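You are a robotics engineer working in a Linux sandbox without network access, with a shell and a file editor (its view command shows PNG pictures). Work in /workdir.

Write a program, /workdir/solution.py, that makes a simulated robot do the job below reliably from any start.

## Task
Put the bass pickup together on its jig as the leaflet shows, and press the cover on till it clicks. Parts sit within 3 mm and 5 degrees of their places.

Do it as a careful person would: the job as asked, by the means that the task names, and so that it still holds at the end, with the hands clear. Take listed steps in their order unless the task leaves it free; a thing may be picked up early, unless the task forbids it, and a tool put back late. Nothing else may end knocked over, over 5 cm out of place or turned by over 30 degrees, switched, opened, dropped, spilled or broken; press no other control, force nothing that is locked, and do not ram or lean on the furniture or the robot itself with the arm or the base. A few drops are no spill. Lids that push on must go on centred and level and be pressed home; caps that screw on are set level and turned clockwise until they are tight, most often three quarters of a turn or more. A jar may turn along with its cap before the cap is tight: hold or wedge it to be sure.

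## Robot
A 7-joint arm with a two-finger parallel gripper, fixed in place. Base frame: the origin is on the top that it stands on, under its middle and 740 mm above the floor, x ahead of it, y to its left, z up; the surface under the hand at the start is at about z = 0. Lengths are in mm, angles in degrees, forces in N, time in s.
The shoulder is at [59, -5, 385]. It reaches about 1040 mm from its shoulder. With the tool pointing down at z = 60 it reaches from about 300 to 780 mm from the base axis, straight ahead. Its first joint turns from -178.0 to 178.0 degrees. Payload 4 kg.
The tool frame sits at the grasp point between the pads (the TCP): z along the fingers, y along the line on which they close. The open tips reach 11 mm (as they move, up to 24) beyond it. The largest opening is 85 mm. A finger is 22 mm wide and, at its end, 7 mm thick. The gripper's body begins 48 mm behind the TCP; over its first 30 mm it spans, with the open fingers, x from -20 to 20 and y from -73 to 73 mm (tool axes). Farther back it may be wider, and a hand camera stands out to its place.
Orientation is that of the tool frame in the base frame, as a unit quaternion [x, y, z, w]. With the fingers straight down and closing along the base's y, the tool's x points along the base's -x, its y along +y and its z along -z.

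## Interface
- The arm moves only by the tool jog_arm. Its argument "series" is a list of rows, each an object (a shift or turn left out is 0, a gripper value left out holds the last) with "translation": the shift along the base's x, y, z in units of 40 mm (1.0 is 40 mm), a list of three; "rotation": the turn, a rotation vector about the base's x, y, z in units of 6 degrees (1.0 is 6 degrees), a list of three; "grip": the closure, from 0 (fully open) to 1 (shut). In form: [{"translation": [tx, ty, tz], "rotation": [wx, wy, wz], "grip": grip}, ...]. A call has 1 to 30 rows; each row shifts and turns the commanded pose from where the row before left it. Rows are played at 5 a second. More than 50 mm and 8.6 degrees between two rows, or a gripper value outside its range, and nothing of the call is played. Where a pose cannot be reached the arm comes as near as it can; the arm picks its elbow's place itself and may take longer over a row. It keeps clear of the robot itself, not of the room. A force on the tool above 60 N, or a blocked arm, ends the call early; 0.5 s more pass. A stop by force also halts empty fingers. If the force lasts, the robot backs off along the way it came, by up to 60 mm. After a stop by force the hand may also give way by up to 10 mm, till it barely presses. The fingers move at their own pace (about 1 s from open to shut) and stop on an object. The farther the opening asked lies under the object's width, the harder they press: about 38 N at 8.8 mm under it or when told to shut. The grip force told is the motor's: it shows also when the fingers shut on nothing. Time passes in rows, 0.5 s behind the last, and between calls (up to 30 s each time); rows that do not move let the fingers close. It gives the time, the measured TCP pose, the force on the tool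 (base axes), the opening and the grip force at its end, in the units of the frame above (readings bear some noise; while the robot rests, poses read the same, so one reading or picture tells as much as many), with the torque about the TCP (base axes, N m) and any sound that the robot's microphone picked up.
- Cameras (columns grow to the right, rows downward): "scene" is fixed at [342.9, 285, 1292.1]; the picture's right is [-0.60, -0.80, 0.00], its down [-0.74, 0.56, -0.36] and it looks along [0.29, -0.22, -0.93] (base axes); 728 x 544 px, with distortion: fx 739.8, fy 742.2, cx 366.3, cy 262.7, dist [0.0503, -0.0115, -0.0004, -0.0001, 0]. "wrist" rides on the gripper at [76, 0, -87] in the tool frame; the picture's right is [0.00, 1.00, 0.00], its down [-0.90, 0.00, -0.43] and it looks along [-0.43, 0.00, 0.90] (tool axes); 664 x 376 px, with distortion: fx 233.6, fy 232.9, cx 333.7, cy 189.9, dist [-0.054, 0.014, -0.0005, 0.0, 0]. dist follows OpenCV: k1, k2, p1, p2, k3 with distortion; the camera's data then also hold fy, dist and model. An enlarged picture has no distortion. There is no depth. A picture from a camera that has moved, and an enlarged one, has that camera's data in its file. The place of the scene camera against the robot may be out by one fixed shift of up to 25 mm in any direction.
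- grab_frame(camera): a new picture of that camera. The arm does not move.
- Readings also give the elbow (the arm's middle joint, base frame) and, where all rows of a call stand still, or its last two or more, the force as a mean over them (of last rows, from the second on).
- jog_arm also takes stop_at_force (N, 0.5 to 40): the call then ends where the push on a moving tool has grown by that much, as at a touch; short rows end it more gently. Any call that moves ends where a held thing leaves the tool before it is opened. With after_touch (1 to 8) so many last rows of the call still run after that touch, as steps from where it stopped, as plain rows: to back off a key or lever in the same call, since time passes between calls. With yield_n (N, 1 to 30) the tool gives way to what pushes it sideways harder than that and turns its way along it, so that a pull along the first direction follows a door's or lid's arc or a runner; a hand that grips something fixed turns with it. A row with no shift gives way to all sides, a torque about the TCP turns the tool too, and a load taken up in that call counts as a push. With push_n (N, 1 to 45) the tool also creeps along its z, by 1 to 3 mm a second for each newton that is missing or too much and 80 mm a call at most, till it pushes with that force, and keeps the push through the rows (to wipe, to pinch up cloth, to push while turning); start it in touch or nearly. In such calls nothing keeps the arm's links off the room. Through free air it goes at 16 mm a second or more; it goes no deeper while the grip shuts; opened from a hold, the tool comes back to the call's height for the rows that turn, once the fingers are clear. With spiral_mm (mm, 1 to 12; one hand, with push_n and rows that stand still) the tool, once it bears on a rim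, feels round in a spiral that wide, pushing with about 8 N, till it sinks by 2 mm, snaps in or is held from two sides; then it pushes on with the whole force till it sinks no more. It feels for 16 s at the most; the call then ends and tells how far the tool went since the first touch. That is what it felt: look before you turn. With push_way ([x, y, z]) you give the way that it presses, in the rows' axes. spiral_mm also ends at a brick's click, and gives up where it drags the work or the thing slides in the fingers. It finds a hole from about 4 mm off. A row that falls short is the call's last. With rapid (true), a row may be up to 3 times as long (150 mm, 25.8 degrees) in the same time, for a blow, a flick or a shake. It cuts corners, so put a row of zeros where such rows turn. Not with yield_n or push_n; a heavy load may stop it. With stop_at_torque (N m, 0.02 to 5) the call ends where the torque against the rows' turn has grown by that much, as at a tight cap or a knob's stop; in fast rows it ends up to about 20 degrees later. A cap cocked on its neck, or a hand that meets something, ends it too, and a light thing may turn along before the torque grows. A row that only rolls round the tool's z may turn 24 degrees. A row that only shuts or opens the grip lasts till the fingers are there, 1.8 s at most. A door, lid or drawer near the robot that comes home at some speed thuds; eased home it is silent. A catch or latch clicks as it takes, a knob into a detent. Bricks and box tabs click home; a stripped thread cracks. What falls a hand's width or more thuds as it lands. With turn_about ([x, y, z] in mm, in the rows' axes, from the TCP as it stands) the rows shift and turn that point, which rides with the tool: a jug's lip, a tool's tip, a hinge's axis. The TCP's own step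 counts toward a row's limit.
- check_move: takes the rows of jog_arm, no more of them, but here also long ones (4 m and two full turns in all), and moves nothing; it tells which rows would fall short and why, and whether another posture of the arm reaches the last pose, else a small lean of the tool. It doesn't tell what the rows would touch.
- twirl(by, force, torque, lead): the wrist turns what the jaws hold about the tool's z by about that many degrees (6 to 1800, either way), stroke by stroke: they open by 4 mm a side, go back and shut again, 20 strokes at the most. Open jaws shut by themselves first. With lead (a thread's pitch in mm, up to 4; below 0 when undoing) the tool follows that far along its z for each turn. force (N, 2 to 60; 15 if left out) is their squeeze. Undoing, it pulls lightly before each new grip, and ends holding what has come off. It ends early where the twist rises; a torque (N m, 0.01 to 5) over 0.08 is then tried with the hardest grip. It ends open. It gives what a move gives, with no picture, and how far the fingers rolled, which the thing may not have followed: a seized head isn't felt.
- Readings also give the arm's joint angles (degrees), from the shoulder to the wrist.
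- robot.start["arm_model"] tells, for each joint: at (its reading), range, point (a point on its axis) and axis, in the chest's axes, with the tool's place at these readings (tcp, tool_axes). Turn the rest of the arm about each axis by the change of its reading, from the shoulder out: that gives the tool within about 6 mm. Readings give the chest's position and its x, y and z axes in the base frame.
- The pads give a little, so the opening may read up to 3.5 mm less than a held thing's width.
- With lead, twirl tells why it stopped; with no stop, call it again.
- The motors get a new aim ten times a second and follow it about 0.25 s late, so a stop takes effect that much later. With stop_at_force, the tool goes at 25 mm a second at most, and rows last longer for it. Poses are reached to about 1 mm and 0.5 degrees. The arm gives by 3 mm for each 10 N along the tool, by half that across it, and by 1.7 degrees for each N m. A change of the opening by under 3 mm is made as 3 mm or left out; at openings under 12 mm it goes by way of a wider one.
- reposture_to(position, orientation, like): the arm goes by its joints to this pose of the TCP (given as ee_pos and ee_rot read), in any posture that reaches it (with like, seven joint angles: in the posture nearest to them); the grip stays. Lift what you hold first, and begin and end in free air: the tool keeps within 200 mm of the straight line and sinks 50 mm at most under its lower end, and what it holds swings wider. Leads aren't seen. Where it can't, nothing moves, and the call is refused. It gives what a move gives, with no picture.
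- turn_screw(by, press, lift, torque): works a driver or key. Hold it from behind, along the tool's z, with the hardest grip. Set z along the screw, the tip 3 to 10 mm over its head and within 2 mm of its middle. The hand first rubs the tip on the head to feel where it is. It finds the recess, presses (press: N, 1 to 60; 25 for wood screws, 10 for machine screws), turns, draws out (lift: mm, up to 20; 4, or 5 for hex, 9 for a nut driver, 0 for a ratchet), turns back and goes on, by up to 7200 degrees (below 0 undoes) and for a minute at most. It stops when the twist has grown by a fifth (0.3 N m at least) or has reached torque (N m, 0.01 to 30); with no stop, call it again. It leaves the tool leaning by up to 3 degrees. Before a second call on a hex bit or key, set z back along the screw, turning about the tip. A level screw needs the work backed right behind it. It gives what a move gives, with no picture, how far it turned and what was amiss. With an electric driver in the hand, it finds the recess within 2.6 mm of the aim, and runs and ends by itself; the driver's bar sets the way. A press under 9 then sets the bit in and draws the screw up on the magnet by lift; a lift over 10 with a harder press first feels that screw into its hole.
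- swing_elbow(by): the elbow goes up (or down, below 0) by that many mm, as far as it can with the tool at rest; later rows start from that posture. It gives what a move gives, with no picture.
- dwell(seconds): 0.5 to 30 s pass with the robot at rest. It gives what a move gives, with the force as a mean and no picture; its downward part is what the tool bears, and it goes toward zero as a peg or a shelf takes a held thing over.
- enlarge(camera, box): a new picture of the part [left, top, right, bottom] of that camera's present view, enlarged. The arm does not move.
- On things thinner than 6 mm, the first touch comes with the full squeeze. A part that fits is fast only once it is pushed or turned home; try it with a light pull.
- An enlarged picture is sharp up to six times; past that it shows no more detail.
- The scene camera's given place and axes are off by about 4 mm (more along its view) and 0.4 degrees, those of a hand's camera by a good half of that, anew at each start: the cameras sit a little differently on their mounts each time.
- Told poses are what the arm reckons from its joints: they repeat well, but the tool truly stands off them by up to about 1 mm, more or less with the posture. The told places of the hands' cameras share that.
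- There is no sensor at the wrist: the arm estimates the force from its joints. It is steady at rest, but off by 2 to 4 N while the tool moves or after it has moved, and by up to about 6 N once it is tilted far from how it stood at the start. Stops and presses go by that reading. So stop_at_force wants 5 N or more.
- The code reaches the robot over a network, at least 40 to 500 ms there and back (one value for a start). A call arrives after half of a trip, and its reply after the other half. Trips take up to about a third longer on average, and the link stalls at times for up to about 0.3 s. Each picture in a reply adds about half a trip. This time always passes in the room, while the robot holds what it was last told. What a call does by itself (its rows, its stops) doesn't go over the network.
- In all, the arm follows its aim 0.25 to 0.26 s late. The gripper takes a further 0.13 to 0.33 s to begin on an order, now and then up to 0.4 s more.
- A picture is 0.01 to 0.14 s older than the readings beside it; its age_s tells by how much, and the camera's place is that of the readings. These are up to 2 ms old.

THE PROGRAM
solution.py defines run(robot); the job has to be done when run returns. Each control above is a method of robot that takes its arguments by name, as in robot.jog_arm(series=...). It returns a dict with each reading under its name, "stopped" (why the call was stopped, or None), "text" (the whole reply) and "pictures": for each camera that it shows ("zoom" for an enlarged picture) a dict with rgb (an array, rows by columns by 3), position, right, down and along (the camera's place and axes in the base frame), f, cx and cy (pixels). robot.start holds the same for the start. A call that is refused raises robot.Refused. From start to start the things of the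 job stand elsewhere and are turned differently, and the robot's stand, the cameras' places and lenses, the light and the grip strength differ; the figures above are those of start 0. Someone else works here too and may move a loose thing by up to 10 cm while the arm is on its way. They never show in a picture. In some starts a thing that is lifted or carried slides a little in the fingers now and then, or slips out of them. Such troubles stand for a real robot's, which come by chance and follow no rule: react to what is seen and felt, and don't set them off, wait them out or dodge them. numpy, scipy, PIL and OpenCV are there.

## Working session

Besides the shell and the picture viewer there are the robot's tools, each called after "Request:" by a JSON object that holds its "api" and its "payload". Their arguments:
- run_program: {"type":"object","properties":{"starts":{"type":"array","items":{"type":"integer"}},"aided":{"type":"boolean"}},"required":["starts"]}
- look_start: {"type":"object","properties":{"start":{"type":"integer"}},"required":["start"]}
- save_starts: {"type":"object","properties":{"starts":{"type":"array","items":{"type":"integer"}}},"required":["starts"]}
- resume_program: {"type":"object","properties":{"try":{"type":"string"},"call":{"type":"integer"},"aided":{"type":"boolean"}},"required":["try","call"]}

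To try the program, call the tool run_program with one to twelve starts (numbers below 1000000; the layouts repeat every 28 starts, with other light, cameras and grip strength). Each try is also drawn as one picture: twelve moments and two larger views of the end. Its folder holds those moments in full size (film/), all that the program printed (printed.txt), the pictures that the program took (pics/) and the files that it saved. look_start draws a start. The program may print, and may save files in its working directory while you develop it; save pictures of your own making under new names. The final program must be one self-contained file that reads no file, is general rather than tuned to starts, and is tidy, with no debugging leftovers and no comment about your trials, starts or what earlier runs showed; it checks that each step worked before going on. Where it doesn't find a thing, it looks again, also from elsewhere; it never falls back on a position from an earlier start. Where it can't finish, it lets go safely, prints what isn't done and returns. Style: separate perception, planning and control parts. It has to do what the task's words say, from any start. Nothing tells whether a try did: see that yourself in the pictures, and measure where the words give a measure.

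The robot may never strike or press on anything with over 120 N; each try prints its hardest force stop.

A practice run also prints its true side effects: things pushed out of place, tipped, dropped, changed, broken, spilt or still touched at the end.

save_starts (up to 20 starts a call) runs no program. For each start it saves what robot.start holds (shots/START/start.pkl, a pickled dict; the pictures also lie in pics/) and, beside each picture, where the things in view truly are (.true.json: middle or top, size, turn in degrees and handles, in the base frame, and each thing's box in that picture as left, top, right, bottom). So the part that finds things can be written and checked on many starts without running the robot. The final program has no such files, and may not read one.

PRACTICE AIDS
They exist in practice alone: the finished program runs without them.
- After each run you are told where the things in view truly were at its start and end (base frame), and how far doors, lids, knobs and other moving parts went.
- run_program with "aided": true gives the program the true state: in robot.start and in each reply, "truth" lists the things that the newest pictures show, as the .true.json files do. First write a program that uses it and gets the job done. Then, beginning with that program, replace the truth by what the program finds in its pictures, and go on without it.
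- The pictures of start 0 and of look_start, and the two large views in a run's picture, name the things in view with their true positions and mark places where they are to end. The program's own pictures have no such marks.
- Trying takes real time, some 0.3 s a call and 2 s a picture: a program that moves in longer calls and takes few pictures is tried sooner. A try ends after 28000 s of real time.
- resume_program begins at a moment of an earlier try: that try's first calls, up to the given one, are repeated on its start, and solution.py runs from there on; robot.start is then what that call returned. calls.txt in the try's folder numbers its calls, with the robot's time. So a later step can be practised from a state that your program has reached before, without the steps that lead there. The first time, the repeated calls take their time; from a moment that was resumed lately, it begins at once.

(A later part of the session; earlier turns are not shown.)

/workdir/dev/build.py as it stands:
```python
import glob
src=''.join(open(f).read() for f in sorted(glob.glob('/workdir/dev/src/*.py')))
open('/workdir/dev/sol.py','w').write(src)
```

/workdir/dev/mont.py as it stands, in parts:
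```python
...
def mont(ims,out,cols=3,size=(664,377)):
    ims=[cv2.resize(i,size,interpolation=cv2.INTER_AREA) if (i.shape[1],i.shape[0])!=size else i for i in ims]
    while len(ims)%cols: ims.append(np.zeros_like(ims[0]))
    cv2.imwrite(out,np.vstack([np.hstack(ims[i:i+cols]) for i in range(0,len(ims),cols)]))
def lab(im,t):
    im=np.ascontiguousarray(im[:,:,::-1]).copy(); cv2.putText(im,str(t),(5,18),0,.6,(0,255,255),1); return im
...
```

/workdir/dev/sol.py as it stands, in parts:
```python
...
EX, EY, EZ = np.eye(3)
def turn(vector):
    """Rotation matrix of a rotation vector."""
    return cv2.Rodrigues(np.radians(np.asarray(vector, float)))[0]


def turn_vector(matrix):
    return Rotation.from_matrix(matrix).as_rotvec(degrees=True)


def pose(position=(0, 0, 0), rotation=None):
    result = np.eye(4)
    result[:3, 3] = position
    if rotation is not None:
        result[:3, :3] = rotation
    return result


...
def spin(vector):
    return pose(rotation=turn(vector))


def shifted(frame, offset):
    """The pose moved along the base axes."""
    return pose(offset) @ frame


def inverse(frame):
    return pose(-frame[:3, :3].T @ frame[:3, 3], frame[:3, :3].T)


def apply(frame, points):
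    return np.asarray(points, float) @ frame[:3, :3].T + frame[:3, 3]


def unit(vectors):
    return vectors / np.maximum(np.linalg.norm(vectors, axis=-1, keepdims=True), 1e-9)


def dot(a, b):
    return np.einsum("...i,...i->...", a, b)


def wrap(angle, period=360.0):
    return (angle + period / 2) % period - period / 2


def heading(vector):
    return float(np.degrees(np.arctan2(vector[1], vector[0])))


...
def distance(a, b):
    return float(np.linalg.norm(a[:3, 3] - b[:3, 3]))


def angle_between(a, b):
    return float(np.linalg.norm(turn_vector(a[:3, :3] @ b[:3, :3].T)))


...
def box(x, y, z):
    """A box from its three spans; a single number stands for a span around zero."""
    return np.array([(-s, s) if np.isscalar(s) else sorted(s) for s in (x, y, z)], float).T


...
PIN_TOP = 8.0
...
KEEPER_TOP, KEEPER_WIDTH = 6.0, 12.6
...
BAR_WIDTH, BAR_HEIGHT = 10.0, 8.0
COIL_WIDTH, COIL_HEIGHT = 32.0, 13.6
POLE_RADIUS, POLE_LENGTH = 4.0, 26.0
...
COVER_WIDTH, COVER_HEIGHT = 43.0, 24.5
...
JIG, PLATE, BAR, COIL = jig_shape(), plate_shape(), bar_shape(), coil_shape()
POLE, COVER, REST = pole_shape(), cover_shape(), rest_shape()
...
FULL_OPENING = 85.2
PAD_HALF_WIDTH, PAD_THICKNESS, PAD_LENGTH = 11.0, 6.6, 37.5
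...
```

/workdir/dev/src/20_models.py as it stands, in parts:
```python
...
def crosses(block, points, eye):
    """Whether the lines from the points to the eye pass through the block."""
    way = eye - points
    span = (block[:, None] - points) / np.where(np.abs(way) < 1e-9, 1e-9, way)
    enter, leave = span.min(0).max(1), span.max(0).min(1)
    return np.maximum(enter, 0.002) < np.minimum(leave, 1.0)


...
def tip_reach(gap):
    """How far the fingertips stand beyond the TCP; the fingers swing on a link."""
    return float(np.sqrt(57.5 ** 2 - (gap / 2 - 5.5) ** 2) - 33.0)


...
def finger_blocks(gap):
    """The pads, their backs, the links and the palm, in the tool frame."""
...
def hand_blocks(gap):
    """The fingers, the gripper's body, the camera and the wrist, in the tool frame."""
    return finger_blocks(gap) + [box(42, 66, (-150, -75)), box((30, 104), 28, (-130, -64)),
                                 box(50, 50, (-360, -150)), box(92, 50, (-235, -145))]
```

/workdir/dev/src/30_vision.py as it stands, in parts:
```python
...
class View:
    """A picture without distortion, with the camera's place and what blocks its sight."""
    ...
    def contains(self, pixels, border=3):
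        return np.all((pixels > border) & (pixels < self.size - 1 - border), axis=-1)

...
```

View /workdir/start0/pics/000_scene.png

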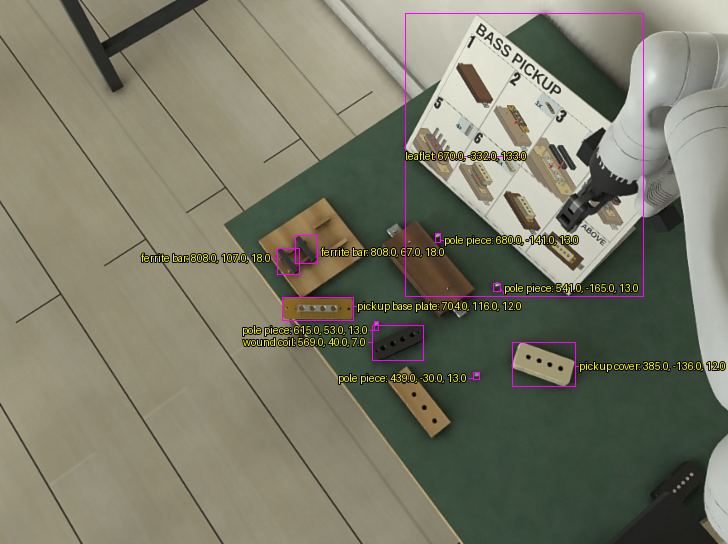

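```bash
cd /workdir; cat dev/lib0.py dev/mont.py solution.py; cat shots/0/pics/*scene.true.json | head -c 2500; ls runs/005_start0 runs/005_start0/*/ | head -50
```

```text
import numpy as np, cv2, pickle, time
from scipy.spatial.transform import Rotation as Rot
def rv(v): return Rot.from_rotvec(np.asarray(v,float),degrees=True).as_matrix()
def lg(R): return Rot.from_matrix(R).as_rotvec(degrees=True)
def down(yaw,pitch=0,roll=0):
    """yaw = heading of tool x (camera side); pitch>0 leans fingers toward tool +x"""
    return rv([0,0,yaw])@np.diag([1.,-1,-1])@rv([0,pitch,0])@rv([roll,0,0])
class Kin:
    def __init__(s,st):
        m=st['arm_model']; s.q0=np.array(m['at']); c=np.array(st['chest position'])
        s.pt=np.array(m['point'])+c; s.ax=np.array(m['axis']); s.ax/=np.linalg.norm(s.ax,axis=1)[:,None]
        s.p0=np.array(m['tcp'])+c; s.R0=np.array(m['tool_axes']).T; s.lim=np.array(m['range'])
        Rs=Rot.from_quat(st['ee_rot']).as_matrix()
        if np.abs(s.R0-Rs).sum()>np.abs(s.R0.T-Rs).sum()+1e-2: s.R0=s.R0.T
    def fk(s,q):
        R=np.eye(3);t=np.zeros(3);P=[];A=[]
        for p,a,d in zip(s.pt,s.ax,np.asarray(q)-s.q0):
            P.append(R@p+t);A.append(R@a)
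            Q=cv2.Rodrigues(a*np.radians(d))[0]
            t=t+R@(p-Q@p);R=R@Q
        return R@s.p0+t,R@s.R0,np.array(P),np.array(A)
    def ik(s,p,R,q7=None):
        az=np.degrees(np.arctan2(p[1]-s.pt[0,1],p[0]-s.pt[0,0]))
        yaw=np.degrees(np.arctan2(R[1,0],R[0,0]))
        q=np.array([az,40,0,80,0,60,(yaw-az+180)%360-180.])
        idx=[0,1,3,4,5,6]
        for i in range(60):
            pp,RR,P,A=s.fk(q)
            e=np.r_[p-pp,np.radians(lg(R@RR.T))*300]
            if np.linalg.norm(e)<.05: return q
            J=np.vstack([np.cross(A,pp-P).T,A.T*300])[:,idx]
            d=np.degrees(np.linalg.solve(J.T@J+100*np.eye(6),J.T@e))
            q[idx]+=d*min(1,15/np.abs(d).max())
        return None
class Arm:
    def __init__(s,robot):
        s.r=robot; s.last=robot.start; s.g=0.; s.log=[]
        s.kin=Kin(robot.start) if 'arm_model' in robot.start else None
    @property
    def p(s): return np.array(s.last['ee_pos'])
    @property
    def R(s): return Rot.from_quat(s.last['ee_rot']).as_matrix()
    def jog(s,rows,**k):
        s.last=s.r.jog_arm(series=rows,**k); return s.last
    def go(s,p,R=None,g=None,step=35,settle=1,v=False,**k):
        R=s.R if R is None else R
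        if g is not None: s.g=g
        p=np.array(p,float); d=p-s.p; w=lg(R@s.R.T)
        n=int(max(1,np.ceil(np.linalg.norm(d)/step),np.ceil(np.linalg.norm(w)/8)))
        rows=[{'translation':list(d/n/40),'rotation':list(w/n/6),'grip':s.g}]*n+[{'grip':s.g}]*settle
        while rows:
            r=s.jog(rows[:30],**k); rows=rows[30:]
        if v or r['stopped'] or 'out of reach' in r['text']: print('go',p.round(1),n,np.round(s.p-p,2),np.round(lg(s.R@R.T),2),r['stopped'],r['clock'],r['joint angles'],r['wrist_force'],r['finger_gap'],'SHORT' if 'out of reach' in r['text'] else '')
        return r
    def grip(s,g):
        s.g=g; return s.jog([{'grip':g}])
    def repost(s,p,R):
        q=s.kin.ik(np.array(p,float),R)
        s.last=s.r.reposture_to(position=list(map(float,p)),orientation=list(Rot.from_matrix(R).as_quat()),like=list(q))
        print('repost',q.round(1),s.last['joint angles'],s.last['clock'],s.p-p)
    def full(s,tag):
        f=s.r.grab_frame(camera='wrist')['pictures']['wrist']
        s.log.append((tag,s.last['ee_pos'],s.last['ee_rot'],f,s.last['joint angles'],s.last['finger_gap'])); return f
    def zoom(s,tag,P,cam='wrist'):
        w=s.r.start['pictures'][cam]
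        if cam=='wrist':
            C=s.p+s.R@[76,0,-87]; A=(s.R@np.array([[0,1,0],[-.9029,0,-.43],[-.43,0,.9029]]).T)
            f,cx,cy,W,H=233.6,333.7,189.9,663,375
        else:
            C=w['position'];A=np.array([w['right'],w['down'],w['along']]).T; f,cx,cy,W,H=w['f'],w['cx'],w['cy'],727,543
        q=(np.array(P)-C)@A
        uv=q[:,:2]/q[:,2:]*f+[cx,cy]
        box=np.clip(np.r_[uv.min(0),uv.max(0)],0,[W,H,W,H])
        z=s.r.enlarge(camera=cam,box=[int(v) for v in box])
        s.log.append((tag,s.last['ee_pos'],s.last['ee_rot'],z['pictures']['zoom'],s.last['joint angles'],s.last['finger_gap']))
        return z
    def save(s): pickle.dump(s.log,open('log.pkl','wb'))
def boxpts(c,yaw,size,m=6):
    L,W,H=size
    return np.array([[a*(L/2+m),b*(W/2+m),z] for a in(-1,1) for b in(-1,1) for z in(0,H)])@rv([0,0,yaw]).T+np.r_[c[:2],0]
import cv2,numpy as np,pickle,sys
def mont(ims,out,cols=3,size=(664,377)):
    ims=[cv2.resize(i,size,interpolation=cv2.INTER_AREA) if (i.shape[1],i.shape[0])!=size else i for i in ims]
    while len(ims)%cols: ims.append(np.zeros_like(ims[0]))
    cv2.imwrite(out,np.vstack([np.hstack(ims[i:i+cols]) for i in range(0,len(ims),cols)]))
def lab(im,t):
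    im=np.ascontiguousarray(im[:,:,::-1]).copy(); cv2.putText(im,str(t),(5,18),0,.6,(0,255,255),1); return im
if __name__=='__main__':
    L=pickle.load(open(sys.argv[1],'rb')); tags=sys.argv[3:]
    mont([lab(l[3]['rgb'],l[0]) for t in tags for l in L if l[0]==t],sys.argv[2])
import sys,json; sys.path.insert(0,'/workdir/dev')
from lib0 import *
def run(robot):
    a=Arm(robot); st=robot.start
    T=st['truth']
    c=np.mean([t['centre'] for t in T if t['name'] in('pole piece','wound coil','pickup cover','pickup base plate')],0)
    az=np.degrees(np.arctan2(c[1],c[0]-60)); u=rv([0,0,az])[:,0]
    a.go([a.p[0],a.p[1],400])
    a.repost(u*400+[60,0,380],down(az))
    out=open('out.txt','w'); tr=[]
    for r in(260,400,550,700):
        a.go(u*r+[60,0,230],down(az),settle=2)
        z=robot.grab_frame(camera='wrist'); tr.append(z['truth'])
        a.log.append(('s%d'%r,a.last['ee_pos'],a.last['ee_rot'],z['pictures']['wrist'],a.last['joint angles'],85,z['truth']))
        print(a.last['joint angles'],file=out)
    a.log.append(('start',st['ee_pos'],st['ee_rot'],st['pictures'],None,85,T))
    a.save()
    if abs(st['ee_pos'][0]-493.3)<1:
        a.go([600,-60,100],down(0),settle=2)
        p0=a.p;R0=a.R
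        for name,d,w in(('x',[.2,0,0],[0,0,0]),('y',[0,.2,0],[0,0,0]),('rz',[0,0,0],[0,0,.15]),('ry',[0,0,0],[0,.15,0]),('z',[0,0,-2],[0,0,0])):
            k=0
            for s in[1]*9+[-1]*9:
                k+=s
                a.jog([{'translation':list(np.array(d)*s/40),'rotation':list(np.array(w)*s/6)}])
                print(name,k,(a.p-p0).round(1),lg(a.R@R0.T).round(2),a.last['joint angles'],file=out)
    out.close()
{"time_s": 0.0, "things": [{"name": "pickup base plate", "centre": [704.0, 116.0, 12.0], "size": [126.0, 38.0, 17.0], "yaw": 52.0, "tilt": 12, "foot_top_z": [0.0, 25.0], "box": [282, 297, 353, 320]}, {"name": "ferrite bar", "centre": [808.0, 67.0, 18.0], "size": [56.0, 10.0, 8.0], "yaw": 179.0, "tilt": 0, "foot_top_z": [14.0, 22.0], "box": [295, 235, 317, 263]}, {"name": "ferrite bar", "centre": [808.0, 107.0, 18.0], "size": [56.0, 10.0, 8.0], "yaw": 179.0, "tilt": 0, "foot_top_z": [14.0, 22.0], "box": [277, 248, 299, 274]}, {"name": "pole piece", "centre": [439.0, -30.0, 13.0], "size": [8.0, 8.0, 26.0], "yaw": 9.0, "tilt": 0, "foot_top_z": [0.0, 26.0], "box": [473, 372, 479, 379]}, {"name": "pole piece", "centre": [615.0, 53.0, 13.0], "size": [8.0, 8.0, 26.0], "yaw": -152.0, "tilt": 0, "foot_top_z": [0.0, 26.0], "box": [374, 321, 378, 330]}, {"name": "pole piece", "centre": [541.0, -165.0, 13.0], "size": [8.0, 8.0, 26.0], "yaw": 51.0, "tilt": 0, "foot_top_z": [0.0, 26.0], "box": [493, 283, 500, 291]}, {"name": "pole piece", "centre": [680.0, -141.0, 13.0], "size": [8.0, 8.0, 26.0], "yaw": 152.0, "tilt": 0, "foot_top_z": [0.0, 26.0], "box": [435, 233, 440, 242]}, {"name": "wound coil", "centre": [569.0, 40.0, 7.0], "size": [91.0, 32.0, 14.0], "yaw": 77.0, "tilt": 0, "foot_top_z": [0.0, 14.0], "box": [372, 325, 423, 360]}, {"name": "pickup cover", "centre":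 [385.0, -136.0, 12.0], "size": [97.0, 43.0, 24.0], "yaw": 32.0, "tilt": 0, "foot_top_z": [0.0, 24.0], "box": [512, 342, 575, 386]}, {"name": "leaflet", "centre": [670.0, -332.0, 133.0], "size": [420.0, 193.0, 265.0], "yaw": -174.0, "tilt": 0, "foot_top_z": [0.0, 265.0], "box": [405, 13, 643, 296]}]}runs/005_start0:
calls.txt
film
film.png
log.pkl
out.txt
pics
printed.txt
solution.py

runs/005_start0/film/:
00_0s.png
01_16s.png
02_21s.png
03_32s.png
04_37s.png
05_49s.png
06_55s.png
07_66s.png
08_71s.png
09_82s.png
10_88s.png
11_96s.png

runs/005_start0/pics/:
000_scene.json
000_scene.png
000_wrist.json
000_wrist.png
005_wrist.json
005_wrist.png
007_wrist.json
007_wrist.png
010_wrist.json
010_wrist.png
012_wrist.json
012_wrist.png
```

```bash
cd /workdir; cut -c1-60 runs/005_start0/out.txt | sed -n 5,100p | paste - - | head -50; python3 dev/t_det.py 4 13 0 7
```

```text
x 1 [ 0.1  0.1 -0.1] [0. 0. 0.] [-6.7, 52.1, -0.3, 85.9, 0.2	x 2 [0.2 0.  0. ] [0. 0. 0.] [-6.7, 52.1, -0.3, 85.9, 0.2, 4
x 3 [ 0.8 -0.8  0. ] [0. 0. 0.] [-6.7, 52.2, -0.3, 85.7, 0.2	x 4 [ 0.8 -0.7 -0.1] [0. 0. 0.] [-6.7, 52.2, -0.3, 85.7, 0.2
x 5 [ 0.8 -0.8  0. ] [0. 0. 0.] [-6.7, 52.2, -0.3, 85.7, 0.2	x 6 [ 1.6  0.3 -0.2] [0. 0. 0.] [-6.6, 52.2, -0.3, 85.6, 0.2
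x 7 [ 1.6  0.2 -0.2] [0. 0. 0.] [-6.6, 52.2, -0.3, 85.6, 0.2	x 8 [ 1.6  0.2 -0.2] [0. 0. 0.] [-6.6, 52.2, -0.3, 85.6, 0.2
x 9 [ 2.5 -0.5 -0.1] [0. 0. 0.] [-6.7, 52.3, -0.3, 85.4, 0.2	x 8 [ 2.4 -0.4 -0.3] [0. 0. 0.] [-6.7, 52.3, -0.3, 85.4, 0.2
x 7 [ 1.3  0.2 -0.4] [0. 0. 0.] [-6.6, 52.2, -0.3, 85.6, 0.2	x 6 [ 1.4  0.1 -0.3] [0. 0. 0.] [-6.6, 52.2, -0.3, 85.6, 0.2
x 5 [ 1.4  0.2 -0.4] [0. 0. 0.] [-6.6, 52.2, -0.3, 85.6, 0.2	x 4 [ 1.4  0.1 -0.4] [0. 0. 0.] [-6.6, 52.2, -0.3, 85.6, 0.2
x 3 [ 0.9 -0.6 -0.5] [0. 0. 0.] [-6.7, 52.2, -0.3, 85.7, 0.2	x 2 [ 1.1 -0.8 -0.1] [0. 0. 0.] [-6.7, 52.2, -0.3, 85.7, 0.2
x 1 [ 1.  -0.7 -0.2] [0. 0. 0.] [-6.7, 52.2, -0.3, 85.7, 0.2	x 0 [ 0.3  0.1 -0.1] [0. 0. 0.] [-6.7, 52.1, -0.3, 85.9, 0.2
y 1 [ 0.3  0.1 -0.2] [0. 0. 0.] [-6.7, 52.1, -0.3, 85.9, 0.2	y 2 [ 0.3  0.1 -0.2] [0. 0. 0.] [-6.7, 52.1, -0.3, 85.9, 0.2
y 3 [ 0.3  0.1 -0.2] [0. 0. 0.] [-6.7, 52.1, -0.3, 85.9, 0.2	y 4 [ 0.5  0.9 -0.4] [0. 0. 0.] [-6.6, 52.1, -0.3, 85.8, 0.2
y 5 [ 0.5  0.9 -0.5] [0. 0. 0.] [-6.6, 52.1, -0.3, 85.8, 0.2	y 6 [ 0.5  0.9 -0.4] [0. 0. 0.] [-6.6, 52.1, -0.3, 85.8, 0.2
y 7 [ 0.5  0.9 -0.4] [0. 0. 0.] [-6.6, 52.1, -0.3, 85.8, 0.2	y 8 [-0.1  1.5 -0.2] [0. 0. 0.] [-6.5, 52.1, -0.3, 86.0, 0.2
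y 9 [-0.1  1.5 -0.1] [0. 0. 0.] [-6.5, 52.1, -0.3, 86.0, 0.2	y 8 [-0.1  1.5 -0.2] [0. 0. 0.] [-6.5, 52.1, -0.3, 86.0, 0.2
y 7 [-0.1  1.5 -0.2] [0. 0. 0.] [-6.5, 52.1, -0.3, 86.0, 0.2	y 6 [-0.1  1.5 -0.2] [0. 0. 0.] [-6.5, 52.1, -0.3, 86.0, 0.2
y 5 [ 0.5  0.8 -0.4] [0. 0. 0.] [-6.6, 52.2, -0.3, 85.8, 0.2	y 4 [ 0.5  0.8 -0.3] [0. 0. 0.] [-6.6, 52.2, -0.3, 85.8, 0.2
y 3 [ 0.6  0.8 -0.3] [0. 0. 0.] [-6.6, 52.1, -0.3, 85.8, 0.2	y 2 [ 0.5  0.8 -0.3] [0. 0. 0.] [-6.6, 52.1, -0.3, 85.8, 0.2
y 1 [ 0.1 -0.2 -0.5] [0. 0. 0.] [-6.7, 52.1, -0.3, 86.0, 0.2	y 0 [ 0.1 -0.2 -0.5] [0. 0. 0.] [-6.7, 52.1, -0.3, 86.0, 0.2
rz 1 [ 0.1 -0.2 -0.6] [0. 0. 0.] [-6.7, 52.1, -0.3, 86.0, 0.	rz 2 [ 0.1 -0.2 -0.6] [-0.   -0.    0.57] [-6.8, 52.1, -0.5,
rz 3 [ 0.1 -0.2 -0.6] [-0.   -0.    0.57] [-6.7, 52.1, -0.4,	rz 4 [ 0.1 -0.2 -0.6] [-0.   -0.    0.57] [-6.7, 52.1, -0.4,
rz 5 [ 0.1 -0.1 -0.6] [-0.   -0.    1.03] [-6.8, 52.1, -0.6,	rz 6 [ 0.1 -0.2 -0.6] [-0.   -0.    1.03] [-6.8, 52.1, -0.6,
rz 7 [ 0.1 -0.2 -0.6] [-0.   -0.    1.03] [-6.8, 52.1, -0.6,	rz 8 [ 0.1 -0.2 -0.6] [-0.   -0.    1.03] [-6.8, 52.1, -0.6,
rz 9 [ 0.1 -0.2 -0.7] [-0.   -0.    1.49] [-6.9, 52.1, -0.7,	rz 8 [ 0.1 -0.2 -0.7] [-0.   -0.    1.49] [-6.9, 52.1, -0.7,
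rz 7 [ 0.1 -0.1 -0.7] [-0.   -0.    0.92] [-6.8, 52.1, -0.6,	rz 6 [ 0.1 -0.1 -0.7] [-0.   -0.    1.03] [-6.8, 52.1, -0.6,
rz 5 [ 0.1 -0.2 -0.7] [-0.   -0.    1.03] [-6.8, 52.1, -0.6,	rz 4 [-0.1  0.1  0.4] [-0.   -0.    0.46] [-6.7, 52.0, -0.4,
rz 3 [-0.1  0.   0.2] [-0.   -0.    0.57] [-6.7, 52.0, -0.4,	rz 2 [-0.1  0.   0.2] [-0.   -0.    0.57] [-6.7, 52.0, -0.4,
rz 1 [-0.1  0.   0.3] [-0.   -0.    0.57] [-6.7, 52.0, -0.4,	rz 0 [-0.1  0.1  0.2] [0. 0. 0.] [-6.7, 52.0, -0.3, 86.0, 0.
ry 1 [-0.1  0.   0.2] [0. 0. 0.] [-6.7, 52.0, -0.3, 86.0, 0.	ry 2 [-0.1  0.   0.2] [0. 0. 0.] [-6.7, 52.0, -0.3, 86.0, 0.
ry 3 [ 0.1 -0.1 -0.4] [-0.11  0.57  0.  ] [-6.5, 52.4, -0.2,	ry 4 [ 0.  -0.2 -0.4] [-0.11  0.57 -0.11] [-6.6, 52.3, -0.2,
ry 5 [ 0.  -0.2 -0.4] [-0.11  0.57 -0.11] [-6.6, 52.3, -0.2,	ry 6 [ 0.2 -0.3 -0.6] [-0.23  1.03  0.  ] [-6.4, 52.6, -0.1,
ry 7 [ 0.4 -0.5 -0.1] [-0.23  0.92 -0.11] [-6.5, 52.5, -0.1,	ry 8 [ 0.3 -0.5 -0.1] [-0.23  0.92 -0.11] [-6.5, 52.5, -0.1,
ry 9 [ 0.3 -0.5 -0.2] [ 0.12  1.37 -0.11] [-6.7, 52.8, -0.3,	ry 8 [ 0.4 -0.5 -0.2] [ 0.12  1.37 -0.11] [-6.7, 52.8, -0.3,
ry 7 [ 0.4 -0.5 -0.1] [ 0.12  1.37 -0.11] [-6.7, 52.8, -0.3,	ry 6 [ 0.4 -0.5 -0.2] [-0.23  0.92 -0.11] [-6.5, 52.5, -0.1,
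ry 5 [ 0.3 -0.5 -0.1] [-0.23  0.92 -0.11] [-6.5, 52.5, -0.1,	ry 4 [ 0.3 -0.4 -0.2] [-0.23  0.92 -0.11] [-6.5, 52.5, -0.1,
ry 3 [-0.3 -0.3 -0.4] [-0.11  0.34 -0.11] [-6.6, 52.2, -0.3,	ry 2 [ 0.3 -0.2 -0.7] [-0.11  0.46 -0.11] [-6.6, 52.4, -0.2,
ry 1 [ 0.3 -0.2 -0.6] [-0.11  0.46 -0.11] [-6.6, 52.3, -0.2,	ry 0 [ 0.3 -0.2 -0.6] [-0.11  0.46 -0.11] [-6.6, 52.3, -0.2,
z 1 [ 0.7 -0.3 -1.9] [-0.11  0.46 -0.11] [-6.6, 52.5, -0.2, 	z 2 [ 0.5 -0.4 -4. ] [-0.11  0.46 -0.11] [-6.6, 52.7, -0.2, 
z 3 [ 0.6 -0.3 -6.3] [-0.11  0.46 -0.11] [-6.6, 52.9, -0.2, 	z 4 [ 0.4 -0.4 -8.3] [-0.11  0.46 -0.11] [-6.6, 53.1, -0.2, 
z 5 [  0.2  -0.2 -10.4] [-0.11  0.46 -0.11] [-6.6, 53.4, -0.	z 6 [  0.   -0.2 -11.5] [ 0.    0.   -0.11] [-6.7, 53.2, -0.
z 7 [ -0.1   0.  -14.8] [0.   0.11 0.  ] [-6.7, 53.6, -0.3, 	z 8 [  0.7  -0.2 -15.6] [0. 0. 0.] [-6.7, 53.7, -0.3, 85.9, 
z 9 [  0.4  -0.2 -18. ] [0. 0. 0.] [-6.7, 54.0, -0.3, 85.9, 	z 8 [  0.4  -0.1 -15.9] [0. 0. 0.] [-6.7, 53.7, -0.3, 86.0, 
z 7 [  0.3  -0.1 -13.9] [0. 0. 0.] [-6.7, 53.5, -0.3, 86.0, 	z 6 [  0.6  -0.1 -11.9] [0. 0. 0.] [-6.7, 53.3, -0.3, 86.0, 
z 5 [  0.3  -0.4 -10. ] [0. 0. 0.] [-6.7, 53.1, -0.3, 85.9, 	z 4 [ 0.6 -0.1 -8. ] [0. 0. 0.] [-6.7, 52.9, -0.3, 85.9, 0.2
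z 3 [ 0.5 -0.3 -6.1] [0. 0. 0.] [-6.7, 52.7, -0.3, 85.9, 0.2	z 2 [ 0.3 -0.1 -4. ] [0. 0. 0.] [-6.7, 52.5, -0.3, 85.9, 0.2
z 1 [ 0.4 -0.1 -2. ] [0. 0. 0.] [-6.7, 52.3, -0.3, 85.9, 0.2	z 0 [ 0.4  0.  -0.2] [0. 0. 0.] [-6.7, 52.1, -0.3, 85.8, 0.2
start0/ 11 9.4  leaf m0.88 [ 1. 96.] y0; jig m0.83;  rest m0.87 d3 y0; block m0.68 d2 y0; plate m0.62 d3 y1 t0/12 z0; coil m0.71 d2 y1; cover m0.93 d1 y1; e bar m1.00 d1 y1; e bar m0.87 d2 y0; piece m1.45 d388; piece m1.21 d3;
start13 11 12.4  leaf m0.89 [-0. 95.] y-0; jig m0.86;  rest m0.72 d2 y0; block m0.75 d3 y-0; coil m0.80 d4 y0; cover m0.93 d3 y-1; e bar m0.90 d2 y0; e bar m0.89 d2 y0; piece m1.06 d3; piece m1.06 d3; piece m0.85 d5;
start4/ 6 14.9  leaf m0.78 [  0. 104.] y1; plate m0.61 d4 y0; e bar m1.00 d5 y0 t2/0 z9; e bar m0.72 d3 y4 t15/0 z19; piece m1.00 d8; piece m0.79 d4;
start7/ 12 14.0  leaf m0.93 [-1. 96.] y-0; jig m0.84; block m0.72 d2 y0; plate m0.95 d2 y0; coil m0.84 d2 y1; cover m0.97 d2 y-0; e bar m1.00 d3 y1; e bar m0.99 d3 y1; piece m1.22 d2; piece m1.16 d2; piece m1.13 d227; piece m1.08 d224;
```

```bash
cd /workdir; python3 - <<'E'
import sys; sys.path.insert(0,'dev')
from mont import *
ims=[]
for s in (4,13):
    L=pickle.load(open(f'runs/005_start{s}/log.pkl','rb'))
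    ims+=[lab(l[3]['rgb'],f'{s} {l[0]}') for l in L[1:4]]
mont(ims,'v/a.png')
E
```

```text
(no output)
```

View /workdir/v/a.png

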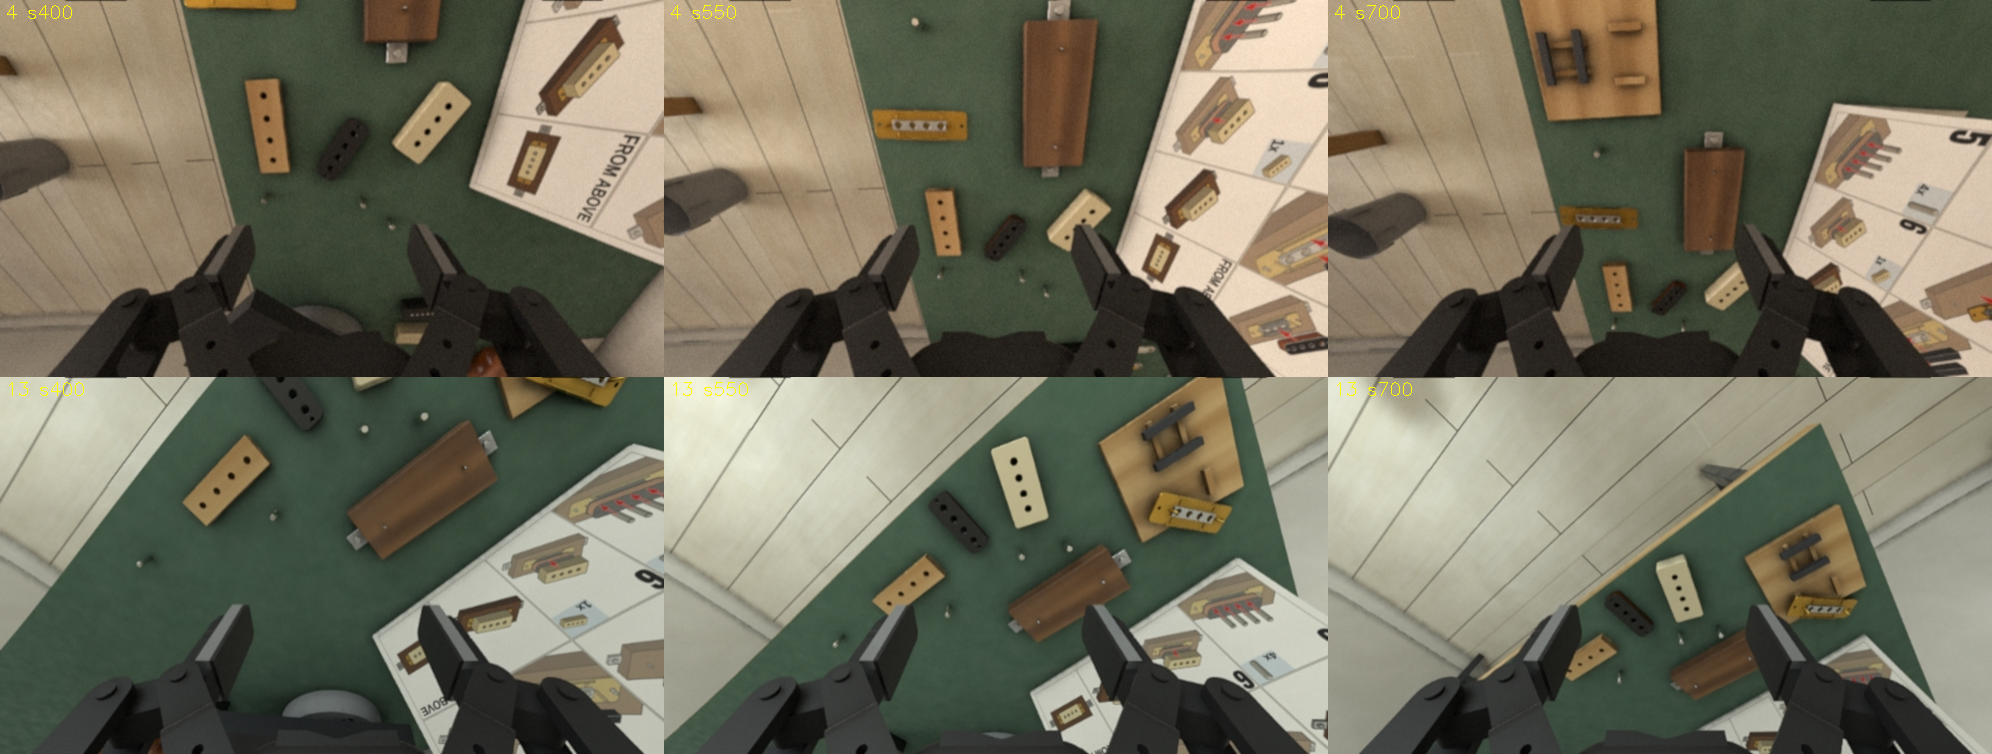

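```bash
cd /workdir; python3 - <<'E'
import sys,pickle,json,glob; sys.path.insert(0,'dev')
import build; from sol import *
np.set_printoptions(suppress=True,precision=2,linewidth=200)
L=pickle.load(open('runs/004_start5/log.pkl','rb'))
for l in L[:40:6]:
    T=pose(l[1],Rotation.from_quat(l[2]).as_matrix()); p=l[3]
    if 'rgb' not in p: continue
    v=View(p); m=inverse(T)@v.told
    print(l[0],m[:3,3],m[:3,2],p['f'],p['cx'],p['cy'],p['rgb'].shape,list(p.keys())[7:])
for s in range(14):
    st=pickle.load(open(f'shots/{s}/start.pkl','rb'))
    th=json.load(open(glob.glob(f'shots/{s}/pics/*scene.true.json')[0]))['things']
    c=np.mean([t['centre'] for t in th if t['name']!='leaflet'],0)
    m=st['arm_model']
    print(s,st['ee_pos'],'az',round(heading(np.array(st['ee_pos'])-[60,0,0])),round(heading(c-[60,0,0])),np.array(m['point'][1])+st['chest position'],np.array(m['point'][0])+st['chest position'],st['joint angles'])
print(st.keys())
E
cat runs/004_start5/calls.txt | head -5 | cut -c1-300
```

```text
jig0 [ 75.96  -0.25 -87.26] [-0.43 -0.    0.9 ] 348.0 331.4 293.5 (377, 664, 3) ['age_s', 'rgb']
jig4 [ 76.41  -0.02 -86.98] [-0.43 -0.    0.9 ] 399.0 333.2 268.2 (377, 664, 3) ['age_s', 'rgb']
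jig6 [ 76.06   0.21 -86.8 ] [-0.43  0.    0.9 ] 407.7 333.2 300.6 (377, 664, 3) ['age_s', 'rgb']
plate1 [ 75.87  -0.54 -87.05] [-0.43 -0.    0.9 ] 580.6 336.4 249.0 (377, 664, 3) ['age_s', 'rgb']
coil3 [ 75.7   -0.6  -86.79] [-0.43 -0.    0.9 ] 583.5 334.9 268.3 (377, 664, 3) ['age_s', 'rgb']
pole1 [ 75.62  -0.55 -87.09] [-0.43  0.    0.9 ] 1592.8 329.9 177.0 (377, 664, 3) ['age_s', 'rgb']
rest1 [ 76.24   0.01 -86.9 ] [-0.43  0.    0.9 ] 389.8 334.9 330.5 (377, 664, 3) ['age_s', 'rgb']
0 [493.3, -227.2, 353.8] az -28 -1 [ 59.3  -5.2 384.9] [ 60.1   0.1 256.6] [-8.9, 28.4, 30.3, 81.8, -14.5, 73.7, -139.7]
1 [517.6, 222.4, 294.5] az 26 -9 [ 60.5  -5.4 384.8] [ 59.9  -0.1 256.5] [6.6, 36.6, -32.9, 82.4, 20.6, 67.0, 138.0]
2 [484.2, -245.6, 319.8] az -30 -3 [ 58.7  -5.2 384.8] [ 60.    0.  256.5] [-14.3, 29.7, 25.2, 85.4, -13.1, 67.9, -138.5]
3 [459.6, -289.7, 354.2] az -36 0 [ 57.7  -5.  384.7] [ 60.   -0.1 256.4] [-25.4, 27.7, 17.2, 80.6, -8.3, 73.0, -136.9]
4 [228.2, 398.3, 334.6] az 67 47 [ 64.6  -2.8 384.9] [ 59.9  -0.3 256.6] [61.9, 21.0, -7.0, 94.3, 2.7, 64.9, 110.4]
5 [299.4, -299.3, 290.6] az -51 -53 [ 55.9  -3.5 384.7] [ 60.    0.  256.4] [-49.3, 17.8, 2.9, 108.4, -1.1, 53.8, -127.3]
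6 [542.9, 33.9, 317.4] az 4 4 [ 57.6  -4.7 384.7] [ 60.1   0.  256.4] [-28.0, 39.4, -56.2, 85.2, 33.4, 73.2, 148.2]
7 [187.7, -413.3, 292.8] az -73 -55 [ 54.8  -1.6 384.9] [ 59.9   0.1 256.6] [-71.9, 23.4, 1.6, 99.0, -0.7, 57.7, -106.2]
8 [364.6, -402.8, 338.9] az -53 -9 [ 56.2  -3.9 384.8] [ 60.   -0.1 256.5] [-45.2, 29.6, 12.7, 79.9, -6.5, 71.1, -121.6]
9 [491.6, 206.4, 252.5] az 26 -1 [ 60.7  -5.4 384.8] [ 60.1  -0.1 256.5] [6.3, 35.4, -30.2, 92.6, 20.3, 57.3, 137.1]
10 [263.7, 475.1, 296.0] az 67 45 [ 64.9  -2.4 384.7] [ 60.1   0.1 256.4] [62.3, 33.7, -7.3, 81.1, 4.4, 65.5, 109.8]
11 [365.8, 265.1, 328.6] az 41 -6 [ 62.8  -4.7 384.8] [ 60.1   0.  256.5] [29.9, 18.4, -14.3, 100.0, 5.1, 62.2, 134.1]
12 [349.2, -369.7, 316.2] az -52 -6 [ 56.1  -3.5 384.9] [ 60.2   0.  256.6] [-49.6, 26.1, 3.7, 89.6, -1.8, 64.2, -126.3]
13 [506.0, -198.2, 279.5] az -24 0 [ 59.9  -5.5 384.7] [ 60.1  -0.1 256.4] [-2.3, 33.5, 34.8, 90.1, -20.7, 62.9, -137.8]
dict_keys(['stopped', 'text', 'clock', 'ee_pos', 'ee_rot', 'wrist_force', 'wrist_torque', 'finger_gap', 'finger_force', 'joint angles', 'elbow', 'chest position', 'chest axes', 'pictures', 'arm_model'])
1 1.4 s jog_arm
2 9.2 s reposture_to
3 11.2 s jog_arm
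4 12.5 s jog_arm
5 12.7 s enlarge
```

```bash
cd /workdir; cat > dev/src/50_planning.py <<'E'


# ======================================================================================
# Planning: room, reach and paths
# ======================================================================================

SHOULDER = np.array([60.0, 0.0, 385.0])
HAND_LENGTH = 309.5
NEAREST_WRIST, FARTHEST_WRIST = 250.0, 721.0
MOST_TWIST = 140.0
DOWN = np.diag([1.0, -1.0, -1.0])
TABLE = (np.eye(4), box(2000, 2000, (-100, 0)))


def packed(solids):
    """Middles, axes and half sizes of boxes."""
    frames, blocks = (np.array(values) for values in zip(*solids))
    axes = frames[:, :3, :3].transpose(0, 2, 1)
    middles = frames[:, :3, 3] + np.einsum("ni,nij->nj", blocks.mean(1), axes)
    return middles, axes, (blocks[:, 1] - blocks[:, 0]) / 2


def clearance(ours, theirs, enough=40.0):
    """The least room between two sets of boxes, by separating axes; negative if they meet."""
    if not ours or not theirs:
        return enough
    (middle_a, axes_a, half_a), (middle_b, axes_b, half_b) = packed(ours), packed(theirs)
    apart = middle_a[:, None] - middle_b
    outside = np.maximum(np.abs(np.einsum("abj,bij->abi", apart, axes_b)) - half_b, 0)
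    a, b = np.nonzero(np.linalg.norm(outside, axis=2)
                      < np.linalg.norm(half_a, axis=1)[:, None] + enough)
    if not len(a):
        return enough
    crossed = np.cross(axes_a[a][:, :, None], axes_b[b][:, None]).reshape(-1, 9, 3)
    ways = np.concatenate([axes_a[a], axes_b[b], crossed], axis=1)
    usable = np.linalg.norm(ways, axis=2) > 1e-3
    ways = unit(ways)
    room = np.abs(dot(ways, apart[a, b][:, None]))
    for axes, half in ((axes_a[a], half_a[a]), (axes_b[b], half_b[b])):
        room -= dot(np.abs(ways @ axes.transpose(0, 2, 1)), half[:, None])
    return float(min(np.where(usable, room, -np.inf).max(1).min(), enough))


def swept(load, poses):
    """The boxes of a load, given in the tool frame, at each of the tool's poses."""
    return [(tool @ frame, block) for tool in poses for frame, block in load]


def hand_load(gap):
    return [(np.eye(4), block) for block in hand_blocks(gap)]


def polar(tool):
    """A tool pose as radius, bearing, height, twist against the bearing, roll and pitch."""
    offset, pointing = tool[:3, 3] - SHOULDER, tool[:3, 2]
    swing = unit(np.cross(pointing, -EZ)) * np.degrees(np.arccos(np.clip(-pointing[2], -1, 1)))
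    upright = turn(swing) @ tool[:3, :3]
    roll, pitch, _ = turn_vector(upright.T @ tool[:3, :3])
    return np.array([np.hypot(*offset[:2]), heading(offset), tool[2, 3],
                     wrap(heading(upright[:, 0]) - heading(offset)), roll, pitch])


def from_polar(radius, bearing, height, twist=0.0, roll=0.0, pitch=0.0):
    x, y, _ = SHOULDER + turn((0, 0, bearing))[:, 0] * radius
    return pose((x, y, height), turn((0, 0, bearing + twist)) @ DOWN @ turn((roll, pitch, 0)))


def in_reach(tool):
    wrist = apply(tool, -HAND_LENGTH * EZ) - SHOULDER
    return (np.hypot(*wrist[:2]) > NEAREST_WRIST and np.linalg.norm(wrist) < FARTHEST_WRIST
            and abs(polar(tool)[3]) < MOST_TWIST)


def raised(tool, height):
    return shifted(tool, height * EZ)


def raised_clear(tool, load, solids, room=20.0):
    """The pose, as much higher as the load needs to be clear of everything."""
    while clearance(swept(load, [tool]), solids) < room and tool[2, 3] < 420:
        tool = raised(tool, 15.0)
    return tool


def route(start, goal, load, solids, room=14.0):
    """Poses that lead up, round the base as low as the room allows, and down to the goal."""
    ends = np.array([polar(start), polar(goal)])
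    change = np.abs(ends[1] - ends[0])
    steps = int(max(distance(start, goal) / 28, (change[1] + change[3:].max()) / 7)) + 1
    for floor in np.arange(ends[:, 2].min(), 430.0, 10.0):
        ends[:, 2] = np.maximum(ends[:, 2], floor)
        poses = [from_polar(*values) for values in np.linspace(*ends, steps + 1)]
        if clearance(swept(load, poses), solids, room) >= room:
            break
    return poses[:1] + poses + poses[-1:] + [goal]


def viewpoint(point, height):
    """A pose of the tool from which the hand's camera looks down on a point."""
    radius, bearing = polar(pose(point))[:2]
    radius = np.clip(radius + 15, 275, 770)
    return from_polar(radius, bearing, height, pitch=max(radius - 640, 0) / 7)


# ======================================================================================
# Planning: grasps
# ======================================================================================

@dataclass(frozen=True)
class Handling:
    """How a kind of part is held and set in. Heights count from the part's underside."""

    width: float          # between the pads
    openings: tuple       # to come down with, the best first; the last is also for letting go
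    tip_height: float     # of the lowest point of the fingertips
    offsets: tuple        # of the grasp from the part's middle, along its length
    pitches: tuple        # of the hand, about the line on which the pads close
    entry: float          # above its seat, where the part first meets what guides it
    drop: float           # above its seat, where it is let go
    play: tuple           # along and across, within which it goes in


HANDLING = {
    PLATE: Handling(KEEPER_WIDTH, (17.4,), 2.7, (0, -9, 9, -18, 18), (0, 5, -5, 10, -10, 16, -16),
                    PIN_TOP, 0.0, (0.8, 0.8)),
    BAR: Handling(BAR_WIDTH, (22, 16), 3.0, (0, -8, 8), (0, 5, -5, 10, -10, 15, -15, 20, -20, 26, -26),
                  4.0, 1.0, (0.7, 0.35)),
    COIL: Handling(COIL_WIDTH, (52, 44, 39), 3.0, (0, -12, 12, -24, 24),
                   (0, 5, -5, 10, -10, 16, -16), 7.0, 0.0, (0.5, 0.5)),
    POLE: Handling(2 * POLE_RADIUS, (26, 16), 17.5, (0,), (0, 5, -5, 10, -10, 16, -16),
                   COIL_HEIGHT + BAR_HEIGHT, 5.0, (0.5, 0.5)),
    COVER: Handling(COVER_WIDTH, (62, 55, 50), 8.0, (0, -10, 10, -22, 22),
                    (0, 5, -5, 10, -10, 16, -16), POLE_LENGTH, 0.0, (0.6, 0.6)),
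}
APPROACH = 38.0


@dataclass
class Grasp:
    """A way to take a part and to set it in its seat."""

    part: np.ndarray      # the part's pose, turned as the hold needs it
    hold: np.ndarray      # the tool in the part's frame
    opening: float
    end: float            # the turn against its seat with which the part is set in
    cost: float

    @property
    def tool(self):
        return self.part @ self.hold

    def backed_off(self, height):
        return self.part @ raised(self.hold, height)


def hold_of(handling, offset, pitch, roll=0.0):
    tip = handling.tip_height + PAD_HALF_WIDTH * abs(np.sin(np.radians(pitch)))
    tip += handling.width / 2 * abs(np.sin(np.radians(roll)))
    return (pose((offset, 0, tip), DOWN @ turn((roll, pitch, 0)))
            @ pose(-tip_reach(handling.width) * EZ))


def squared(held):
    """A part's pose in the tool frame, once the pads have centred it and lined it up."""
    along = unit(held[:3, 0] * (1, 0, 1))
    across = EY * np.sign(held[1, 1])
    return pose(held[:3, 3] * (1, 0, 1), np.c_[along, across, np.cross(along, across)])


def twist_cost(tool):
    return (abs(polar(tool)[3]) / 90) ** 3


def grasps(thing, seat, solids):
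    """The ways to move a part to its seat that are in reach and have room, the best first."""
    handling, options = HANDLING[thing.shape], []
    turns = range(0, 360, 15) if thing.shape is POLE else (0, 180)
    rolls = (0,) if thing.shape in (PLATE, POLE) else (0, 3, -3, 6, -6)
    for yaw, offset, pitch, roll in itertools.product(turns, handling.offsets, handling.pitches, rolls):
        part, hold = thing.pose @ spin((0, 0, yaw)), hold_of(handling, offset, pitch, roll)
        if not (in_reach(part @ hold) and in_reach(raised(part @ hold, 2 * APPROACH))):
            continue
        square = inverse(squared(inverse(hold)))
        for end in (0, 180):
            placed = seat @ spin((0, 0, end)) @ square
            if in_reach(placed):
                cost = abs(offset) / 12 + abs(pitch) / 6 + abs(roll) + (pitch < 0) * 0.3
                cost += twist_cost(part @ hold) + twist_cost(placed)
                options.append(Grasp(part, hold, 0.0, end, cost))
    chosen = []
    for grasp in sorted(options, key=lambda grasp: grasp.cost):
        if len(chosen) > 3 and grasp.cost > chosen[3].cost:
            break
        way_in = [grasp.backed_off(height) for height in (0, 12, 25, APPROACH)]
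        placed = seat @ spin((0, 0, grasp.end)) @ grasp.hold
        body = [solid for solid in hand_load(handling.width) if solid[1][1, 2] < -20]
        room_at_seat = clearance(swept(body, [placed]), solids, 12.0)
        for rank, opening in enumerate(handling.openings):
            room = min(clearance(swept(hand_load(opening), way_in), solids, 5.0), room_at_seat)
            if room > 0.5:
                cost = grasp.cost + 0.7 * rank + 0.6 * (5.0 - room) + 0.2 * (12.0 - room_at_seat)
                chosen.append(Grasp(grasp.part, grasp.hold, opening, grasp.end, cost))
        chosen.sort(key=lambda grasp: grasp.cost)
    return chosen
E
cat > dev/src/60_control.py <<'E'


# ======================================================================================
# Control
# ======================================================================================

class Trouble(Exception):
    """A step did not go as planned."""


class Arm:
    """Moves the tool through poses. It keeps its own account of the commanded pose, since the
    motors reach that only to about a millimetre."""

    def __init__(self, robot):
        self.robot = robot
        self.closure = 0.0
        self._note(robot.start)
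        self.aim = self.tool

    def _note(self, reply):
        self.reply = reply
        self.tool = pose(reply["ee_pos"], Rotation.from_quat(reply["ee_rot"]).as_matrix())
        self.gap = float(reply["finger_gap"])

    def _anchor(self, reply):
        self._note(reply)
        self.aim = self.tool

    def _rows(self, poses, step, swing=8.0):
        rows, last = [], self.aim
        for frame in poses:
            shift = frame[:3, 3] - last[:3, 3]
            vector = turn_vector(frame[:3, :3] @ last[:3, :3].T)
            count = int(max(np.linalg.norm(shift) / step, np.linalg.norm(vector) / swing)) + 1
            rows += [{"translation": (shift / count / 40).tolist(),
                      "rotation": (vector / count / 6).tolist(), "grip": self.closure}] * count
            last = frame
        return rows

    def can_reach(self, poses):
        rows = self._rows(poses, 1000.0, 90.0)
        return "every row is in reach" in self.robot.check_move(series=rows[:30])["text"]

    def _play(self, poses, step, **options):
        """Plays the way through the poses; tells whether it ran to its end."""
        rows = self._rows(poses + poses[-1:], step)
        for first in range(0, len(rows), 30):
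            self._note(self.robot.jog_arm(series=rows[first:first + 30], **options))
            if self.reply["stopped"] or "out of reach" in self.reply["text"]:
                self.aim = self.tool
                return False
        self.aim = poses[-1]
        if distance(self.aim, self.tool) > 2.5 or angle_between(self.aim, self.tool) > 1.5:
            self.aim = self.tool
        return True

    def move(self, poses, step=36.0):
        if not self._play(list(poses), step):
            raise Trouble(f"the arm was stopped on its way ({self.reply['stopped'] or 'reach'})")

    def feel(self, goal, force=8.0, step=2.0):
        """Goes slowly toward the goal; tells whether it got there without a touch."""
        return self._play([goal], step, stop_at_force=force)

    def press(self, force, seconds, way, **options):
        """Pushes along a way with a set force; tells whether something clicked."""
        self._anchor(self.robot.jog_arm(series=[{"grip": self.closure}] * int(5 * seconds),
                                        push_n=force, push_way=list(map(float, way)), **options))
        return self.heard_click

    @property
    def heard_click(self):
        return "click" in self.reply["text"].lower()

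    def home_in(self, goal, axes, play):
        """Tries a few aims round the goal and keeps the one that the tool ends nearest to."""
        tries, aim = [], goal
        for _ in range(4):
            self.move([aim])
            error = (self.tool[:3, 3] - goal[:3, 3]) @ axes[:, :2]
            tries.append((np.abs(error / play).max(), aim))
            if tries[-1][0] < 1.0:
                return
            aim = shifted(aim, -0.9 * axes[:, :2] @ error)
        self.move([min(tries, key=lambda entry: entry[0])[1]])

    def open_to(self, gap):
        self.closure = float(np.clip(1 - gap / FULL_OPENING, 0, 1))
        for _ in range(2):
            self._note(self.robot.jog_arm(series=[{"grip": self.closure}]))

    def shut(self):
        self.open_to(0.0)

    def unwind(self, goal):
        """Goes to a pose in free air in the plain posture: elbow up, wrist untwisted."""
        _, bearing, _, twist, _, _ = polar(goal)
        self._anchor(self.robot.reposture_to(
            position=goal[:3, 3].tolist(), like=[bearing, 15, 0, 95, 0, 70, twist],
            orientation=Rotation.from_matrix(goal[:3, :3]).as_quat().tolist()))

    def raise_elbow(self):
        if abs(self.reply["joint angles"][2]) > 20:
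            self._anchor(self.robot.swing_elbow(by=300))
E
cat > dev/src/40_eyes.py <<'E'


# ======================================================================================
# Perception: the hand's camera
# ======================================================================================

class Eyes:
    """Takes pictures with the hand's camera."""

    def __init__(self, robot, arm):
        self.robot, self.arm = robot, arm
        self.lens = View(robot.start["pictures"]["wrist"])
        self.mount = inverse(arm.tool) @ self.lens.told
        self.correction = np.eye(4)

    def tool_in(self, view):
        return view.told @ inverse(self.mount)

    def _view(self, picture):
        view = View(picture, self.correction)
        view.hiders = [(self.tool_in(view), block) for block in finger_blocks(self.arm.gap)]
        return view

    def wide(self):
        return self._view(self.robot.grab_frame(camera="wrist")["pictures"]["wrist"])

    def _pixels(self, points):
        camera = self.arm.tool @ self.mount @ self.correction
        return self.lens.pixels(apply(inverse(camera), points))

    def faces(self, point):
        """Whether a point is near, well inside the picture and not behind the fingers."""
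        local, eye = apply(inverse(self.arm.tool), point[None]), self.mount[:3, 3]
        hidden = any(crosses(block + [[-8.0], [8.0]], local, eye)[0]
                     for block in finger_blocks(self.arm.gap))
        sight = apply(self.arm.tool, eye) - point
        return (not hidden and self.lens.contains(self._pixels(point[None]), 35)[0]
                and np.linalg.norm(sight) < 360 and 12 < np.degrees(np.arccos(unit(sight)[2])) < 45)

    def close(self, points):
        """An enlarged picture of the part of the view that holds the points."""
        pixels, size = self._pixels(points), self.lens.size - 1
        low, high = np.clip(pixels.min(0), 0, size), np.clip(pixels.max(0), 0, size)
        half = size / 2 * max(((high - low) / size).max(), 1 / 6)
        middle = np.clip((low + high) / 2, half, size - half)
        frame = [int(round(value)) for value in (*(middle - half), *(middle + half))]
        return self._view(self.robot.enlarge(camera="wrist", box=frame)["pictures"]["zoom"])
E
python3 - <<'E'
import sys,pickle; sys.path.insert(0,'/workdir/dev')
import build; from sol import *
from mont import *
L=pickle.load(open('/workdir/runs/004_start5/log.pkl','rb'))
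print([l[0] for l in L])
mont([lab(l[3]['rgb'],l[0]) for l in L if l[0] in('pole0','pole1','pole2','pole3','bars0','coil1')],'/workdir/v/a.png')
E
```

```text
['jig0', 'pin0_-1', 'pin0_1', 'jig1', 'jig2', 'jig3', 'jig4', 'pin4_-1', 'pin4_1', 'jig5', 'pin5_-1', 'pin5_1', 'jig6', 'jig7', 'jig8', 'jig9', 'jig10', 'plate0', 'plate1', 'plate2', 'plate3', 'coil0', 'coil1', 'coil2', 'coil3', 'cover0', 'cover1', 'cover2', 'cover3', 'pole0', 'pole1', 'pole2', 'pole3', 'block0', 'block1', 'rest0', 'rest1', 'rest2', 'bars0', 'bars1', 'bars2', 'fing0', 'fing0.5', 'fing0.8', 'fing1']
```

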